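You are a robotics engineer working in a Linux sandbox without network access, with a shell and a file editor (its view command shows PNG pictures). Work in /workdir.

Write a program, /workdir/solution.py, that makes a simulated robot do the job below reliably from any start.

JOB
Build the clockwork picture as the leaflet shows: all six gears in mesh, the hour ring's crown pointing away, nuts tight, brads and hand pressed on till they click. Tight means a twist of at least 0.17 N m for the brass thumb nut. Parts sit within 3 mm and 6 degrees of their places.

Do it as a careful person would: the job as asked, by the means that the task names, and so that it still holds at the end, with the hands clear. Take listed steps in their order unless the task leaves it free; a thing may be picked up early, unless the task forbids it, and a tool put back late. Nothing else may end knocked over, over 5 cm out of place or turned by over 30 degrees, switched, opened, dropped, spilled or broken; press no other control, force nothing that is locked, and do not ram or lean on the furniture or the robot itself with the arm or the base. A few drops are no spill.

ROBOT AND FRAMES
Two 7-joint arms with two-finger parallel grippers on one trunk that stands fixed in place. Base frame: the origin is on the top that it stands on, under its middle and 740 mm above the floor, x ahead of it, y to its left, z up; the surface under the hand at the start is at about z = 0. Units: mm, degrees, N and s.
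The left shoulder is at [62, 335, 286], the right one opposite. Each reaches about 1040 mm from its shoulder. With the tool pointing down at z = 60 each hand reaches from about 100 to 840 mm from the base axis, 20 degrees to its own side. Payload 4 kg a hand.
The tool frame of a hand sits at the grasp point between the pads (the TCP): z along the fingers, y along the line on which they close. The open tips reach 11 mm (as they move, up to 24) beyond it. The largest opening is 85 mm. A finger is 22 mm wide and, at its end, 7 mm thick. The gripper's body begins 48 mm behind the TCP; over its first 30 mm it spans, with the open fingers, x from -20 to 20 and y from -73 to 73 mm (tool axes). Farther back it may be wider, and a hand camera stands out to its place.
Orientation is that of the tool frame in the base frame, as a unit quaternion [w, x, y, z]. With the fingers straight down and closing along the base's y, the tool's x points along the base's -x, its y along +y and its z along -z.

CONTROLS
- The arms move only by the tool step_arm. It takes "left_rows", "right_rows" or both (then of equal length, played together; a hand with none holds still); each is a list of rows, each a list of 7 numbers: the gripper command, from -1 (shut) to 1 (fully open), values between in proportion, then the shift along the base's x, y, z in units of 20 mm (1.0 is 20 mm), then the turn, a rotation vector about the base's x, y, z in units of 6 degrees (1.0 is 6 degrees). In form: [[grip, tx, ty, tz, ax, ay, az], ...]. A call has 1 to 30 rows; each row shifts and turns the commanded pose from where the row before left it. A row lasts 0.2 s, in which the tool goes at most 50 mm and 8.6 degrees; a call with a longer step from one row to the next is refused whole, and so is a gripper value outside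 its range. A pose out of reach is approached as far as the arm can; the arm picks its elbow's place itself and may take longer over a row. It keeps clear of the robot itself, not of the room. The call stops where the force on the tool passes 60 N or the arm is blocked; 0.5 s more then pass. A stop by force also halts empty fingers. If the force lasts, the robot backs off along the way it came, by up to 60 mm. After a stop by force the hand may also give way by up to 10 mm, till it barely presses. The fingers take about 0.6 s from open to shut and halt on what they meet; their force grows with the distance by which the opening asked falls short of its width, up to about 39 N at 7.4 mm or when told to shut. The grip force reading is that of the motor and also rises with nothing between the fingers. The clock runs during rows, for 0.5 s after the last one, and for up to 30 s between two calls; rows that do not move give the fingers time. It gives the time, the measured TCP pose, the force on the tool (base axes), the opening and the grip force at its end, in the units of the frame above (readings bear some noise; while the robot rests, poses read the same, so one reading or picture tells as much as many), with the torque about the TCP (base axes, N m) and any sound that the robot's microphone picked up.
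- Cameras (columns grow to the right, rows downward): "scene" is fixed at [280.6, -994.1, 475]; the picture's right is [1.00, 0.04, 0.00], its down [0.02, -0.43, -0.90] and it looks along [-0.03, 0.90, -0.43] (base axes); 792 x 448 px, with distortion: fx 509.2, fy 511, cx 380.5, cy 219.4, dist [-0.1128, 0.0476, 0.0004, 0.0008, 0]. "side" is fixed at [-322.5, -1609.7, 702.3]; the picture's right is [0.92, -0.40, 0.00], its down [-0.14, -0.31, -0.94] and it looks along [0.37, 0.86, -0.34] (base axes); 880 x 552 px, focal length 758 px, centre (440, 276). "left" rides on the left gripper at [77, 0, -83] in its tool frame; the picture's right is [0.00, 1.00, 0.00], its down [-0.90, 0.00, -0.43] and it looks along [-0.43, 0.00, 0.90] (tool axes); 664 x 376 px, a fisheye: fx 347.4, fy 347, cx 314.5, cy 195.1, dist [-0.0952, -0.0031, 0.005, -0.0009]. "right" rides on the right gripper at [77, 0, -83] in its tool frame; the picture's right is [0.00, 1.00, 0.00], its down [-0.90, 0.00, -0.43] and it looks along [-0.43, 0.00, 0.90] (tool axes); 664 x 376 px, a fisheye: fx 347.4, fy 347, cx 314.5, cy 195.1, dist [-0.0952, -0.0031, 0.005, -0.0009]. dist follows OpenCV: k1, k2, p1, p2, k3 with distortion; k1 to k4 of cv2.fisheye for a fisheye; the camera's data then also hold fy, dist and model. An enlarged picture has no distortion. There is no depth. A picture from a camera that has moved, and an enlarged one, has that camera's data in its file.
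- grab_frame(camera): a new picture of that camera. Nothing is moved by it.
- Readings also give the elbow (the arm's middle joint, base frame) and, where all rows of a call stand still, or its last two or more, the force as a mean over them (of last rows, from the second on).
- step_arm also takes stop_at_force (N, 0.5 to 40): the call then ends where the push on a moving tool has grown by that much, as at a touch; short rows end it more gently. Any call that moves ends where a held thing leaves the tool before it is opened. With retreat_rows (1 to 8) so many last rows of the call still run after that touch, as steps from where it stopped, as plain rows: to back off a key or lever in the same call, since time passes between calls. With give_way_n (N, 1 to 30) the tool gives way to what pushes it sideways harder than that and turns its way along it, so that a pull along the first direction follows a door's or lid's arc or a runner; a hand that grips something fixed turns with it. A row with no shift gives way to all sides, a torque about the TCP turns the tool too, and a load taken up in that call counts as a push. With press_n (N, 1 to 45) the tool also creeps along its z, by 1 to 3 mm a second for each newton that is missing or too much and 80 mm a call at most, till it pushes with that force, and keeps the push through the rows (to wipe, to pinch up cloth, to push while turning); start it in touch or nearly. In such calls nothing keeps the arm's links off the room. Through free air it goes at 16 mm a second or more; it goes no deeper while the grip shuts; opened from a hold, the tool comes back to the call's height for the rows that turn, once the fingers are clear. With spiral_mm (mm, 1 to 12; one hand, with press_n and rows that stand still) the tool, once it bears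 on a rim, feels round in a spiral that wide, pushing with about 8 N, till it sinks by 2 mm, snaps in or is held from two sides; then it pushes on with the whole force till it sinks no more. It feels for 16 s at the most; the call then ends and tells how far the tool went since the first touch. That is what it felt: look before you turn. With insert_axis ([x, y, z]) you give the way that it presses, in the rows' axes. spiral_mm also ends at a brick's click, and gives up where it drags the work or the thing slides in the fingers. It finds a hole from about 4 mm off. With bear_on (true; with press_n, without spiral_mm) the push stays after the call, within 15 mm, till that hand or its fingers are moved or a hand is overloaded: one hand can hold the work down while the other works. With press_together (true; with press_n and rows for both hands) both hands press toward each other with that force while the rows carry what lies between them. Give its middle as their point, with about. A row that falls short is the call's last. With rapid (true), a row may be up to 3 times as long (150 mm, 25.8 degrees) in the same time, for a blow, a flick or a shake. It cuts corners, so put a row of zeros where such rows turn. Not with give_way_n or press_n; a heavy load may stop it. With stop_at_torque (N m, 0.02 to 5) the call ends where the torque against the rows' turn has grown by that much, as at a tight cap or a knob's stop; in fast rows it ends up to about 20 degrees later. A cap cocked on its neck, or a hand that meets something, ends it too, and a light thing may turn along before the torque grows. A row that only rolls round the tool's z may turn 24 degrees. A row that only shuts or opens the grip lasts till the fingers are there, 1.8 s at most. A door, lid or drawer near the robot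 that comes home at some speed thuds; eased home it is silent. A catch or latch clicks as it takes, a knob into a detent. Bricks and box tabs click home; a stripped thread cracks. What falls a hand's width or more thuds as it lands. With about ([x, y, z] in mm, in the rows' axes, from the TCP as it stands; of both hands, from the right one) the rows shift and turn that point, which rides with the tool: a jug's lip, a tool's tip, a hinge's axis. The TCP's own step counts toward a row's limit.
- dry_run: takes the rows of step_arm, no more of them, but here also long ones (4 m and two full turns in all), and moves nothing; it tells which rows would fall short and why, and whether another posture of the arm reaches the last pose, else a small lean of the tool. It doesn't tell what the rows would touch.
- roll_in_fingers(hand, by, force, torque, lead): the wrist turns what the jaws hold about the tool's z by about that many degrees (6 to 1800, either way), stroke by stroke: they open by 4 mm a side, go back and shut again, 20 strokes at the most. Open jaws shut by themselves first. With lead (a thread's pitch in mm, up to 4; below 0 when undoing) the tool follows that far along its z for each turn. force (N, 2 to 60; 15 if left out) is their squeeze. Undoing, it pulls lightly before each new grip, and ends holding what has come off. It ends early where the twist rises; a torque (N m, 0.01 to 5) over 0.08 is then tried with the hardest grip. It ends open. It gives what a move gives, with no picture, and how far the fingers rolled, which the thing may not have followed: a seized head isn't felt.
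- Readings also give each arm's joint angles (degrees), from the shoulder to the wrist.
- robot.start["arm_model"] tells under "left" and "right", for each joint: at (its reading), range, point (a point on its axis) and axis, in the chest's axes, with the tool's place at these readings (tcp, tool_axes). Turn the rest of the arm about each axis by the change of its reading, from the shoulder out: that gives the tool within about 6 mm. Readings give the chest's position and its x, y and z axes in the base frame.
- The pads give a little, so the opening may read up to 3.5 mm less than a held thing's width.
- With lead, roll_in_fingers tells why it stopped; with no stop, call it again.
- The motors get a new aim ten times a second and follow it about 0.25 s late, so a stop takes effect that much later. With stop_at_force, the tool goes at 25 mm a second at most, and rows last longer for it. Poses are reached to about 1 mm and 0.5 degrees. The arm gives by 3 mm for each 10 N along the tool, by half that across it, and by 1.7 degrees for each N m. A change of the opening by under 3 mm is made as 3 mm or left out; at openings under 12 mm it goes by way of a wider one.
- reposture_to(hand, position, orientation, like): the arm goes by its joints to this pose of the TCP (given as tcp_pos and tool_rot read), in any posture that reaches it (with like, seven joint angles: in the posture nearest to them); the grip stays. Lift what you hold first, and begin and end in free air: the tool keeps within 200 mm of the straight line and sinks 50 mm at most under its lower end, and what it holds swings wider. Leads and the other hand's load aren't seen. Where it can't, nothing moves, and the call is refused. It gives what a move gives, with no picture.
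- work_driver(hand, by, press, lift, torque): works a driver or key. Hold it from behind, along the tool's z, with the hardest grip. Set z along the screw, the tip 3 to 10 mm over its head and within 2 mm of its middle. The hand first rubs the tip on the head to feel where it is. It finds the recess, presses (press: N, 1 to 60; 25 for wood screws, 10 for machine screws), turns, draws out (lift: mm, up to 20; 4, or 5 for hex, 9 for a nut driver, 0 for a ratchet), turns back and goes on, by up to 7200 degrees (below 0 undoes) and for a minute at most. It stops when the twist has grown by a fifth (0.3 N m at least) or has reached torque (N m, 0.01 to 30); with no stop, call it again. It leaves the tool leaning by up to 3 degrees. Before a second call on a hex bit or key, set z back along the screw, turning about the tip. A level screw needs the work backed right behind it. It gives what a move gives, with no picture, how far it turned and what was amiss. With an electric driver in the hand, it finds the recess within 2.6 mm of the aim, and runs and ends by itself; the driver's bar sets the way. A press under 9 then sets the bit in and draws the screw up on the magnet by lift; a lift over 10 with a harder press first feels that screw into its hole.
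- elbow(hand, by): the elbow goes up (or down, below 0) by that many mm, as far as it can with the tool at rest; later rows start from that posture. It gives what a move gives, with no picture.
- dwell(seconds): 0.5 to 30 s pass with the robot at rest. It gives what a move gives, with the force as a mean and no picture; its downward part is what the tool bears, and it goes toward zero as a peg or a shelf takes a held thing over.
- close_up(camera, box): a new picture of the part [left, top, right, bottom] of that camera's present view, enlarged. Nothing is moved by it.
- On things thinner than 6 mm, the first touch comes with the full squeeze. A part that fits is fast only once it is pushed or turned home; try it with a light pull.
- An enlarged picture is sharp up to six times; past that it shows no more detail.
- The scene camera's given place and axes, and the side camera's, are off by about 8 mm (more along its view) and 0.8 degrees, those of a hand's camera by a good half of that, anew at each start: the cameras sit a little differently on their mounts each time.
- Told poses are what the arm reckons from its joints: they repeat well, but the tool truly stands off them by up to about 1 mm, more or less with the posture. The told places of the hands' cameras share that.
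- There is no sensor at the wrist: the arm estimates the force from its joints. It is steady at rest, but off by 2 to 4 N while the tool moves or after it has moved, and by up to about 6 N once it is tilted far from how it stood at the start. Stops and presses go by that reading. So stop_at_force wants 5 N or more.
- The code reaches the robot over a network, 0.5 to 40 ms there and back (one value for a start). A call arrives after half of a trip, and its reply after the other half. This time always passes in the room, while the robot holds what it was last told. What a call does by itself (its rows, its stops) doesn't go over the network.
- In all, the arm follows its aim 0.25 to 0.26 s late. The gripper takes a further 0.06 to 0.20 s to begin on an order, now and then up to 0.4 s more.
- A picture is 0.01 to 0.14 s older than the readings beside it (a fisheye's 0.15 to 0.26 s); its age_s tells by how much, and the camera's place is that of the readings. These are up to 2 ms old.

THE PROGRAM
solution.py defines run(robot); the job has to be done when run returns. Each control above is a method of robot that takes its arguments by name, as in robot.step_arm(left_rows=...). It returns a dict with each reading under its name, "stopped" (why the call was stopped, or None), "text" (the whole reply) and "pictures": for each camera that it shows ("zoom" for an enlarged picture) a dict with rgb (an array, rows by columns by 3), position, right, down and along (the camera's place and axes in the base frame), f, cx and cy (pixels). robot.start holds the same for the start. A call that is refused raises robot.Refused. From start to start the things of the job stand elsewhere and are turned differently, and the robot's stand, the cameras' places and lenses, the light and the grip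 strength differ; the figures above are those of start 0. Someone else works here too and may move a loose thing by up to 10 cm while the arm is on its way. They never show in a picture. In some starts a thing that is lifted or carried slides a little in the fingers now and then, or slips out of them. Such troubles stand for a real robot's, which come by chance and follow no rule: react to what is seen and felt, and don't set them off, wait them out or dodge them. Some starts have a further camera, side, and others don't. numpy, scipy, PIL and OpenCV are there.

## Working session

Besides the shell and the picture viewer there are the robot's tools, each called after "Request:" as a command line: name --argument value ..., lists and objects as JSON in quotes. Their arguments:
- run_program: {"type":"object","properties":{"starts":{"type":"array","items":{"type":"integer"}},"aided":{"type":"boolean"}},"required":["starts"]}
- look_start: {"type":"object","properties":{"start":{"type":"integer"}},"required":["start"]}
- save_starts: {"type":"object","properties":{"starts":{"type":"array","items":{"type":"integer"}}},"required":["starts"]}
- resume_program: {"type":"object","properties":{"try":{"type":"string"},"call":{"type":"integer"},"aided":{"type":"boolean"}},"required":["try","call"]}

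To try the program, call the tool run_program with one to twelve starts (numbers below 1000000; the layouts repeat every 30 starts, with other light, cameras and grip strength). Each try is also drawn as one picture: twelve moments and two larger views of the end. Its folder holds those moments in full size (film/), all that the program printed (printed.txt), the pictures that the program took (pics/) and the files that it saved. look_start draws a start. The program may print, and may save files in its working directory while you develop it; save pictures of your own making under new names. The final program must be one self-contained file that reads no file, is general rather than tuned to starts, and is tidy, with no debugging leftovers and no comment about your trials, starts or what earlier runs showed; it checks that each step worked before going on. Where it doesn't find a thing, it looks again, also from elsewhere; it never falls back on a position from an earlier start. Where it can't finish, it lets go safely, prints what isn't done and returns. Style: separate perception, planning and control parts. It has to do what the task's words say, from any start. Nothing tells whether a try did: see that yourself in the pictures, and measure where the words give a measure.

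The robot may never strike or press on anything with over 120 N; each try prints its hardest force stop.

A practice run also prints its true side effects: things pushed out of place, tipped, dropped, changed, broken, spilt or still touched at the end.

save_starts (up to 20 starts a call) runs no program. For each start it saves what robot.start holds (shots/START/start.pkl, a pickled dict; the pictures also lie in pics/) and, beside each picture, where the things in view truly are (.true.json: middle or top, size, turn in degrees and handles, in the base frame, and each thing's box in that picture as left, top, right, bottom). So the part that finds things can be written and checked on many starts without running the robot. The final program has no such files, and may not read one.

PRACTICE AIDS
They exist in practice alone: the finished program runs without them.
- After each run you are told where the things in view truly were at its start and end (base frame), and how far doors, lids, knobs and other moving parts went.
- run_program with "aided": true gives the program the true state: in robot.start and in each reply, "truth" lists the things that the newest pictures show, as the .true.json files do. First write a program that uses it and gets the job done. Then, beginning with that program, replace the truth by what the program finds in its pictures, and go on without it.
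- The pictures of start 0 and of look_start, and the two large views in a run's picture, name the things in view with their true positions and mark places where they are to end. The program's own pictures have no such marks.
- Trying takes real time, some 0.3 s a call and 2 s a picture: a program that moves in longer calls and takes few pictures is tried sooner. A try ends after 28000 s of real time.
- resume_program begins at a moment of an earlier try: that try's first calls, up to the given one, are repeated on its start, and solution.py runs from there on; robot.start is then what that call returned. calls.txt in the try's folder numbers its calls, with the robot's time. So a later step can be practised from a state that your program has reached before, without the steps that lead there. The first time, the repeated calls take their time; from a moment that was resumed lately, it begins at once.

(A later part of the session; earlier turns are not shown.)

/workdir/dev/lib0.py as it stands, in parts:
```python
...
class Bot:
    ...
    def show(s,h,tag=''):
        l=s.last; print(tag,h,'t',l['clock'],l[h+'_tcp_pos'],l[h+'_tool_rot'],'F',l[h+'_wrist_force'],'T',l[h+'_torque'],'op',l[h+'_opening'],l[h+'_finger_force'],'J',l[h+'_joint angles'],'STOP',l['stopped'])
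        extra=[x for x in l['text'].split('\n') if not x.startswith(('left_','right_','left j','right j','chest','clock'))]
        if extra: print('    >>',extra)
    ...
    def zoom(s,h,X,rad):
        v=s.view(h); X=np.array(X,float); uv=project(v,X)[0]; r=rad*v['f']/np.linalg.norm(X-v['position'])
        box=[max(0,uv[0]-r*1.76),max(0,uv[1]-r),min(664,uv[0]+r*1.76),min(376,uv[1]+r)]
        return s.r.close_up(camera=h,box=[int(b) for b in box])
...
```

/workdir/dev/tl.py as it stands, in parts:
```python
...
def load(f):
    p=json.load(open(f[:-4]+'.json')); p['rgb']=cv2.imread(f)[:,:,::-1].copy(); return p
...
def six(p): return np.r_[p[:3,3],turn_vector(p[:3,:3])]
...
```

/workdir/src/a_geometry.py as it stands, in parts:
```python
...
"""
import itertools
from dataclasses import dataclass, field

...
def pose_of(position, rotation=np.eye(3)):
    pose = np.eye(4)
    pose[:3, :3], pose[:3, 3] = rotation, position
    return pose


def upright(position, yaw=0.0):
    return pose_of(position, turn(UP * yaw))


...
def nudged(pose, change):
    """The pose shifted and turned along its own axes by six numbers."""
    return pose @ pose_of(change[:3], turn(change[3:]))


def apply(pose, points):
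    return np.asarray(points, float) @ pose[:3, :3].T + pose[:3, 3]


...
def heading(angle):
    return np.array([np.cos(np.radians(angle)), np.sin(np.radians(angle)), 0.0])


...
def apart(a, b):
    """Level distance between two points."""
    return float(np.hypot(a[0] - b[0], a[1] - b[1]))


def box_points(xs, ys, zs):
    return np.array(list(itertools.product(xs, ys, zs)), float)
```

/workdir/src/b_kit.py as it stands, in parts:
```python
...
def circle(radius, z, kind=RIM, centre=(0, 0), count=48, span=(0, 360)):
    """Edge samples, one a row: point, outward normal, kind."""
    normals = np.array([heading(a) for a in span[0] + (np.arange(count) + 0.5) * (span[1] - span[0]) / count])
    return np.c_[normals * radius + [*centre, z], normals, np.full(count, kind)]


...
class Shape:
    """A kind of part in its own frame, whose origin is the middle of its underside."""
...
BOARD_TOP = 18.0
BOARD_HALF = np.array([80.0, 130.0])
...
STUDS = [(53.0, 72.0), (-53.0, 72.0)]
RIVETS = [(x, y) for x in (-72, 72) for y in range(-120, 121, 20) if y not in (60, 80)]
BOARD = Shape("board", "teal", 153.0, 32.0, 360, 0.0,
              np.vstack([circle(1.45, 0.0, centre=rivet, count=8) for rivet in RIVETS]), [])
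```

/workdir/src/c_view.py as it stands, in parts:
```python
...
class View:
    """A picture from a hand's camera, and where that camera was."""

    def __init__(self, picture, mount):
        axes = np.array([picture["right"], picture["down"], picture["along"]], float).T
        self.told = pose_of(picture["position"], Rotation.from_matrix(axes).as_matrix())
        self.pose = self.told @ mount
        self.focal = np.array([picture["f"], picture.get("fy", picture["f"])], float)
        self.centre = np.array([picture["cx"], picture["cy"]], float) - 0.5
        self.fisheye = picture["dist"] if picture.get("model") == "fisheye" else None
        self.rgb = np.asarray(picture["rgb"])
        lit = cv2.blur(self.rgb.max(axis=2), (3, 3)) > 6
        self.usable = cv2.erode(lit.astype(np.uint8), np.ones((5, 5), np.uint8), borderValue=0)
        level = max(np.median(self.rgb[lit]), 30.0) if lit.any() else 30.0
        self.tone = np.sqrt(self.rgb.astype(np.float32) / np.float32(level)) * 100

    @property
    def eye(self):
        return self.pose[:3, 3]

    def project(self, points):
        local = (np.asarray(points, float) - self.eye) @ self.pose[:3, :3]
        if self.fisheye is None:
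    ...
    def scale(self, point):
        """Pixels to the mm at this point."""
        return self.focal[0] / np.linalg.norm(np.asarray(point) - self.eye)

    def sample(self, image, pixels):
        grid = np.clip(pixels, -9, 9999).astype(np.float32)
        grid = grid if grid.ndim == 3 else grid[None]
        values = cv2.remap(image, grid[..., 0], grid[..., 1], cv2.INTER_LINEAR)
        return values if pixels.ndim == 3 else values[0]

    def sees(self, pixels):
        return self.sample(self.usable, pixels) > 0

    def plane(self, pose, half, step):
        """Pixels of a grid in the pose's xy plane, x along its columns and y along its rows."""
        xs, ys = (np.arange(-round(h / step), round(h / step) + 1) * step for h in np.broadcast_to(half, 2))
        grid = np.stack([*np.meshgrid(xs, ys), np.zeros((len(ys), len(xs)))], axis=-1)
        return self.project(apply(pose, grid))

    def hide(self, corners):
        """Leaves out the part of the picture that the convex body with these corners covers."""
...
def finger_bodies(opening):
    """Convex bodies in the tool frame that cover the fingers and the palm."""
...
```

```bash
cd /workdir && python3 - <<'E'
exec(open('dev/tl.py').read())
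import pickle
ims=[]
B=upright([315,0,18],90)
for f in ('003_left','004_zoom','021_left'):
    v=View(load(f'runs/003_start4/pics/{f}.png'),np.eye(4)); print(v.eye)
    ims.append(v.sample(v.rgb,v.plane(B,(150,100),0.4)))
log=pickle.load(open('runs/010_start6/log.pkl','rb'))
for i in (2,8,9):
    v=View(log[i][4],np.eye(4)); ims.append(v.sample(v.rgb,v.plane(B,(150,100),0.4)))
cv2.imwrite('pics/m.png',np.vstack([np.hstack(ims[i:i+2]) for i in range(0,6,2)])[:,:,::-1])
E
```

```text
[187.6  18.4 311.5]
[187.7  18.4 311.6]
[ 312.5 -102.6  312.5]
```

View /workdir/pics/m.png

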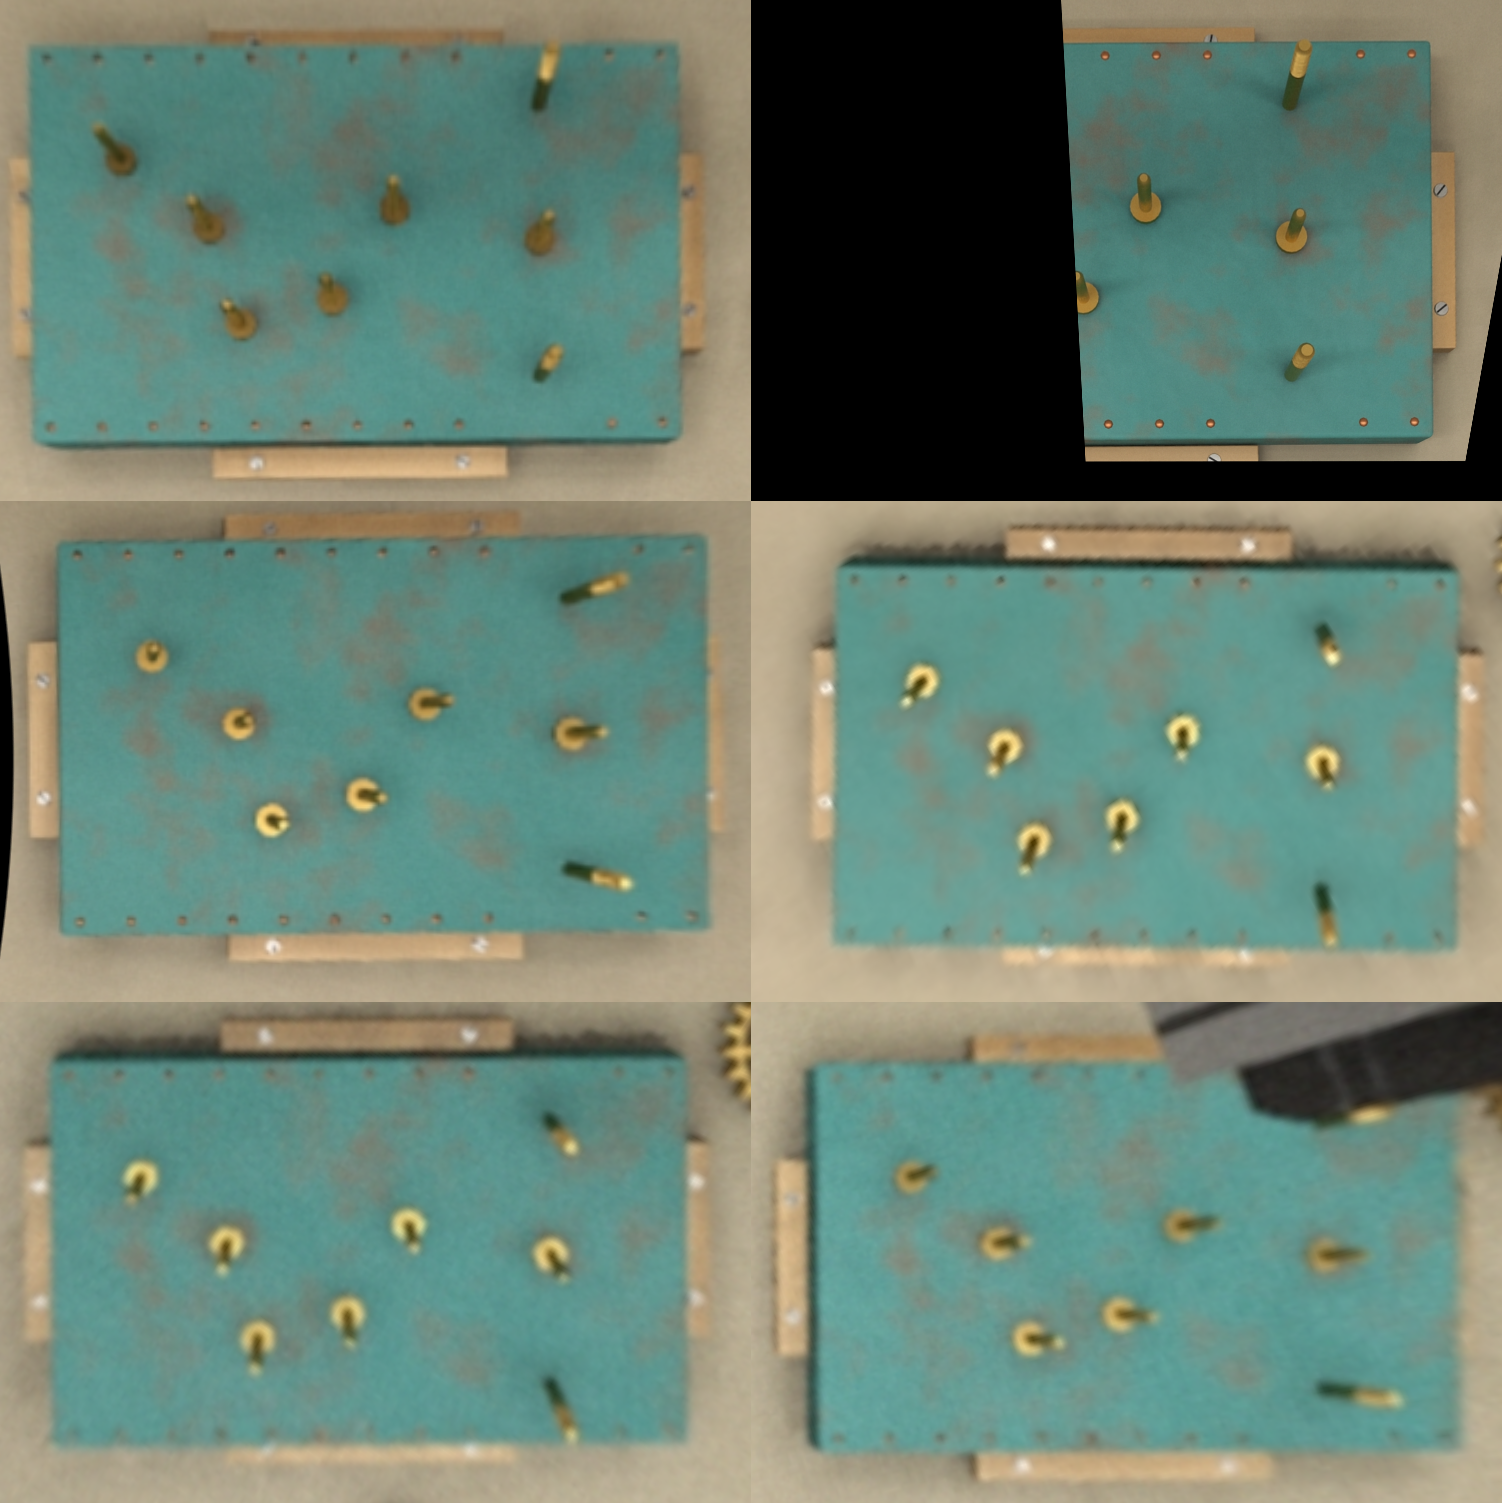

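```bash
cd /workdir && python3 - <<'E'
s=open('src/b_kit.py').read()
i=s.index('BOARD = Shape(')
s=s[:i]+'''
# The leaflet's frame lies under the middle of its lower edge. Its teal patches are counted from its top left corner.
LEAFLET_WIDTH, LEAFLET_LENGTH, LEAFLET_LEAN, EASEL_DEPTH = 408.0, 295.0, 32.0, 200.0
LEAFLET_PATCHES = [(14, 80, 63, 103), (95, 399, 60, 115), (9, 145, 148, 199), (170, 237, 150, 185),
                   (248, 315, 150, 185), (326, 393, 150, 185), (14, 80, 235, 270), (95, 165, 240, 283),
                   (172, 272, 218, 272), (286, 393, 216, 280)]
'''
s=s.replace("RIVETS = [(x, y) for x in (-72, 72) for y in range(-120, 121, 20) if y not in (60, 80)]","RIVETS = box_points((-72, 72), [y for y in range(-120, 121, 20) if y not in (60, 80)], (0,))")
open('src/b_kit.py','w').write(s)

s=open('src/c_view.py').read()
s=s.replace('''    def __init__(self, picture, mount):
        axes = np.array([picture["right"], picture["down"], picture["along"]], float).T
        self.told = pose_of(picture["position"], Rotation.from_matrix(axes).as_matrix())
        self.pose = self.told @ mount
        self.focal = np.array([picture["f"], picture.get("fy", picture["f"])], float)
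        self.centre = np.array([picture["cx"], picture["cy"]], float) - 0.5
        self.fisheye = picture["dist"] if picture.get("model") == "fisheye" else None
        self.rgb = np.asarray(picture["rgb"])
        lit = cv2.blur(self.rgb.max(axis=2), (3, 3)) > 6
        self.usable = cv2.erode(lit.astype(np.uint8), np.ones((5, 5), np.uint8), borderValue=0)
        level = max(np.median(self.rgb[lit]), 30.0) if lit.any() else 30.0
        self.tone = np.sqrt(self.rgb.astype(np.float32) / np.float32(level)) * 100
''','''    def __init__(self, picture, mount):
        axes = np.array([picture["right"], picture["down"], picture["along"]], float).T
        self.told = pose_of(picture["position"], Rotation.from_matrix(axes).as_matrix())
        self.pose = self.told @ mount
        self.focal = np.array([picture["f"], picture.get("fy", picture["f"])], float)
        self.centre = np.array([picture["cx"], picture["cy"]], float) - 0.5
        self.fisheye = picture["dist"] if picture.get("model") == "fisheye" else None
        self.rgb = np.asarray(picture["rgb"])
        lit = cv2.blur(self.rgb.max(axis=2), (3, 3)) > 6
        self.usable = cv2.erode(lit.astype(np.uint8), np.ones((5, 5), np.uint8), borderValue=0)
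        level = max(np.median(self.rgb[lit]), 30.0) if lit.any() else 30.0
        self.tone = np.sqrt(self.rgb.astype(np.float32) / np.float32(level)) * 100

    def at(self, pose):
        """The same lens in another place."""
        other = copy.copy(self)
        other.pose = pose
        return other
''')
open('src/c_view.py','w').write(s)
s=open('src/a_geometry.py').read()
s=s.replace("import itertools\n","import copy\nimport itertools\n")
open('src/a_geometry.py','w').write(s)
E
cat > src/d_scene.py <<'E'

def tealness(view, blur):
    red, green, _ = cv2.split(cv2.GaussianBlur(view.rgb.astype(np.float32), (0, 0), blur))
    return (green - red) / (green + red + 10)


def teal_share(view, full):
    """From 0 for what is as teal as the table to 1 for what is more so by full."""
    teal = tealness(view, 1.0)
    return np.clip((teal - np.median(teal[view.usable > 0]) - 0.03) / full, 0, 1).astype(np.float32)


def rough_board(views):
    """The board's pose to within a centimetre, from its teal face; None if it is not in view."""
    step, margin, best = 4.0, 4, (0.55, None)
    inside = np.ones((2 * int(BOARD_HALF[1] / step) + 1, 2 * int(BOARD_HALF[0] / step) + 1), np.float32)
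    pattern = np.pad(inside, margin, constant_values=-1) / inside.size
    shares = [teal_share(view, 0.2) for view in views]
    for yaw in range(-45, 46, 2):
        frame = upright([350, 0, BOARD_TOP], yaw)
        total, count = 0, 1e-3
        for view, share in zip(views, shares):
            pixels = view.plane(frame, (360, 520), step)
            total, count = total + view.sample(share, pixels) * view.sees(pixels), count + view.sees(pixels)
        scores = cv2.matchTemplate((total / count).astype(np.float32), pattern, cv2.TM_CCORR)
        _, score, _, cell = cv2.minMaxLoc(scores)
        if score > best[0]:
            best = (score, frame @ upright([*(np.array(cell) - (np.array(scores.shape[::-1]) - 1) / 2) * step, 0]))
    return best[1]


def find_dots(view, board, margin):
    """Small copper dots on the board's face, as points in the board's frame."""
    step = 0.35
    pixels = view.plane(board, BOARD_HALF + margin, step)
    flat = cv2.GaussianBlur(-view.sample(tealness(view, 0.6), pixels), (0, 0), 0.5 / step)
    ring = cv2.circle(np.zeros((21, 21), np.uint8), (10, 10), 9, 1)
    lift = (flat - cv2.dilate(flat, ring)) * cv2.erode(view.sees(pixels).astype(np.uint8), ring)
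    peaks = (lift > 0.05) & (flat == cv2.dilate(flat, np.ones((9, 9), np.uint8)))
    dots = []
    for row, column in np.argwhere(peaks[8:-8, 8:-8]) + 8:
        patch = flat[row - 8:row + 9, column - 8:column + 9]
        moments = cv2.moments(np.clip(patch - flat[row, column] + 0.7 * lift[row, column], 0, 0.35 * lift[row, column]))
        cell = np.array([column, row]) - 8 + np.array([moments["m10"], moments["m01"]]) / moments["m00"]
        dots.append([*(cell - (np.array(flat.shape[::-1]) - 1) / 2) * step, 0])
    return np.array(dots).reshape(-1, 3)


def find_rivets(view, board, rough=False):
    """The rivets that show, as their points in the board's frame and their pixels."""
    reach = 30 if rough else 6
    dots = find_dots(view, board, reach)
    best = (0, [], [])
    for size, yaw in itertools.product(np.arange(0.93, 1.07, 0.01), range(-5, 6)) if rough else [(1, 0)]:
        offsets = (dots[None] - apply(upright(np.zeros(3), yaw), RIVETS * size)[:, None]).reshape(-1, 3)
        pairs = np.flatnonzero(np.linalg.norm(offsets, axis=1) < reach)
        votes = np.clip(1 - (np.linalg.norm(offsets[pairs, None] - offsets[pairs], axis=2) / 2.5) ** 2, 0, 1)
        if len(pairs) and votes.sum(axis=1).max() > best[0]:
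            best = (votes.sum(axis=1).max(), *np.divmod(pairs[votes[votes.sum(axis=1).argmax()] > 0], len(dots)))
    return RIVETS[best[1]], view.project(apply(board, dots[best[2]]))


def rivet_misses(view, board, points, pixels):
    """How far the seen rivets lie from those of this board pose, in tenths of a mm."""
    return 10 * (view.project(apply(board, points)) - pixels).ravel() / view.scale(board[:3, 3])


def fit_board(view, board):
    """The board's pose as this picture shows it, near the given one; None if too few rivets show."""
    points, pixels = find_rivets(view, board)
    if len(points) < 3:
        return None
    slack = np.array([1.5, 1.5, 0.4, 0.12, 0.12, 0.5])
    fit = least_squares(lambda change: np.r_[rivet_misses(view, nudged(board, change), points, pixels), change / slack],
                        np.zeros(6), loss="soft_l1", f_scale=2.0)
    return nudged(board, fit.x)


def calibrate(sightings, board):
    """The camera's true seat on the hand and the board's pose, from rivets seen from several sides."""
    def board_at(values):
        return nudged(board, [*values[6:8], 0, 0, 0, values[8]])

    def misses(values):
        seats = values[:6] + values[9:].reshape(-1, 6) * [0.3, 0.3, 0.3, 0.06, 0.06, 0.06]
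        seen = [rivet_misses(view.at(nudged(view.told, seat)), board_at(values), points, pixels)
                for (view, points, pixels), seat in zip(sightings, seats)]
        return np.concatenate(seen + [values[9:], values[:6] / [8, 8, 8, 0.6, 0.6, 0.6]])

    values = least_squares(misses, np.zeros(9 + 6 * len(sightings))).x
    fit = least_squares(misses, values, loss="soft_l1", f_scale=2.0)
    return nudged(np.eye(4), fit.x[:6]), board_at(fit.x), float(np.sqrt(np.mean(np.minimum(fit.fun ** 2, 100)))) / 10


def find_leaflet(views):
    """The leaflet's pose, from the teal patches printed on it; None if it is not in view."""
    step = 6.0
    pattern = np.full((int(LEAFLET_LENGTH / step), int(LEAFLET_WIDTH / step) + 1), -1, np.float32)
    for left, right, top, bottom in np.round(np.array(LEAFLET_PATCHES) / step).astype(int):
        pattern[top:bottom, left:right] = 1
    slope = np.array([np.sin(np.radians(LEAFLET_LEAN)), 0, np.cos(np.radians(LEAFLET_LEAN))])
    face = pose_of(slope * LEAFLET_LENGTH / 2, np.c_[[0, -1, 0], -slope, np.cross([0, 1, 0], slope)])
    shares = [teal_share(view, 0.06) for view in views]

    def slide(distance, yaw):
        frame, scores = upright(heading(yaw) * distance, yaw), 0
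        for view, share in zip(views, shares):
            pixels = view.plane(frame @ face, (900, LEAFLET_LENGTH / 2), step)[:len(pattern)]
            scores += cv2.matchTemplate(view.sample(share, pixels) * view.sees(pixels), pattern, cv2.TM_CCORR)[0]
        side = ((len(scores) - 1) / 2 - scores.argmax()) * step
        return float(scores.max()) / (pattern > 0).sum(), distance, yaw, frame @ upright([0, side, 0])

    best = max((slide(distance, yaw) for distance in range(380, 660, 16) for yaw in range(-40, 41, 5)),
               key=lambda found: found[0])
    best = max((slide(best[1] + further, best[2] + yaw) for further in range(-12, 13, 3) for yaw in range(-4, 5)),
               key=lambda found: found[0])
    return best[3], best[0]


def easel_corners(leaflet, margin):
    back, top = (LEAFLET_LENGTH + margin) * heading(90 - LEAFLET_LEAN)[:2]
    sides = (-LEAFLET_WIDTH / 2 - margin, LEAFLET_WIDTH / 2 + margin)
    return apply(leaflet, np.vstack([box_points((-margin, EASEL_DEPTH + margin), sides, (0,)),
                                     box_points((back - margin, back + margin), sides, (top,))]))


def find_blobs(view):
    """Spots on the table that differ from it, as middle and radius, the nearest first."""
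    step, frame = 2.0, upright([340, 0, 5])
    pixels = view.plane(frame, (420, 900), step)
    flat = view.sample(view.rgb, pixels)
    spread = np.maximum(*(np.linalg.norm(np.gradient(pixels, axis=axis), axis=2) ** -1.0 for axis in (0, 1)))
    seen = view.sees(pixels) & (spread * step < 3.2)
    core = seen[200:-200, 90:-110]
    if core.sum() < 500:
        return []
    table = np.median(flat[200:-200, 90:-110][core], axis=0)
    flat[~seen] = table
    ground = np.log(cv2.medianBlur(flat, 61).astype(np.float32) + 8)
    on_table = np.ptp(ground - np.log(table + 8), axis=2) < 0.12
    contrast = cv2.GaussianBlur(np.log(flat.astype(np.float32) + 8) - ground, (0, 0), 0.8)
    odd = ((np.abs(contrast).max(axis=2) > 0.25) | (np.ptp(contrast, axis=2) > 0.14)) & on_table & seen
    odd = cv2.morphologyEx(odd.astype(np.uint8), cv2.MORPH_CLOSE, np.ones((3, 3), np.uint8))
    blobs = []
    for contour in cv2.findContours(odd, cv2.RETR_EXTERNAL, cv2.CHAIN_APPROX_NONE)[0]:
        cell, radius = cv2.minEnclosingCircle(contour)
        area = cv2.contourArea(cv2.convexHull(contour))
        if area * step ** 2 > 90 and radius * step < 95 and area > 0.55 * radius ** 2:
            middle = apply(frame, [*(np.array(cell) - (np.array(odd.shape[::-1]) - 1) / 2) * step, 0])
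            blobs.append((middle, radius * step))
    return sorted(blobs, key=lambda blob: apart(blob[0], view.eye))
E
cat > dev/t2.py <<'E'
exec(open('dev/tl.py').read())
import pickle
log=pickle.load(open('runs/010_start6/log.pkl','rb'))
V=[]
for side,st,pose,op,p,t in log:
    v=View(p,np.eye(4))
    for b in finger_bodies(op): v.hide(apply(pose,b))
    V.append(v)
for ids in ([3],[2,3],[8,9],[4]):
    t=time.time(); B=rough_board([V[i] for i in ids]); L=find_leaflet([V[i] for i in ids]); print(ids,six(B) if B is not None else None,six(L[0]),L[1],time.time()-t)
L=find_leaflet([V[i] for i in (2,3,4,8,9,10)]); print(six(L[0]),L[1]); L=L[0]
B=rough_board([V[3]])
ims=[]
for v in V:
    v.hide(easel_corners(L,8)); v.hide(apply(B,box_points((-94,94),(-146,146),(-18,0))))
    t=time.time(); bl=find_blobs(v); im=v.rgb.copy(); im[v.usable==0]//=2
    for m,r in bl: cv2.circle(im,tuple(v.project(m).astype(int)),int(r*v.scale(m))+3,(255,0,255),1)
    ims.append(im)
print(time.time()-t)
cv2.imwrite('pics/m.png',np.vstack([np.hstack(ims[i:i+3]) for i in range(0,12,3)])[:,:,::-1])
S=[]
B=upright([318,3,18],1)
for f in sorted(glob.glob('runs/003_start4/pics/*zoom.png'))[:12]:
    v=View(load(f),np.eye(4)); t=time.time(); p,u=find_rivets(v,B,True); print(len(p),round(time.time()-t,2),end='; '); 
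    if len(p)>=8: S.append((v,p,u))
t=time.time(); m,b,e=calibrate(S,B); print(six(m),six(b),e,time.time()-t)
for v,_,_ in S: print(six(fit_board(v.at(v.told@m),b)))
E
python3 dev/t2.py
```

```text
[3] [314.01  -0.63  18.     0.     0.     1.  ] [478.    36.48   0.     0.     0.    -5.  ] 0.23458191135175713 0.8902280330657959
[2, 3] [313.94   3.37  18.     0.     0.     1.  ] [475.53  42.72   0.     0.     0.    -5.  ] 0.44346241798265124 1.7581932544708252
[8, 9] [314.01   0.63  18.     0.     0.    -1.  ] [480.46  30.24   0.     0.     0.    -5.  ] 0.4145012580627224 1.7647044658660889
[4] [326.14   8.42  18.     0.     0.    -1.  ] [487.49  41.67   0.     0.     0.    -5.  ] 0.19997341386788256 0.869793176651001
[479.86  38.62   0.     0.     0.    -4.  ] 1.0224193206461298
0.16440987586975098
10 0.1; 16 0.07; 9 0.06; 15 0.06; 7 0.06; 13 0.06; 8 0.06; 14 0.07; 8 0.06; 9 0.06; 5 0.06; 12 0.06; [ 5.9  -3.16  4.92  0.19  0.13 -0.02] [314.35  -0.52  18.     0.     0.    -0.43] 0.14896338386747734 0.6490728855133057
[314.66  -0.71  18.04  -0.03  -0.    -0.41]
[314.58  -0.48  18.18  -0.07  -0.01  -0.4 ]
[314.54  -0.18  17.63  -0.07  -0.05  -0.41]
[314.44  -0.09  17.56  -0.05  -0.03  -0.42]
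[314.41   0.26  17.8   -0.01  -0.01  -0.48]
[314.34  -0.12  17.95   0.02   0.04  -0.44]
[314.28  -0.12  17.98  -0.03   0.06  -0.42]
[314.26  -0.08  17.99   0.03   0.04  -0.47]
[314.27   0.02  18.09  -0.02  -0.    -0.42]
[313.83  -0.04  18.23  -0.05   0.04  -0.46]
```

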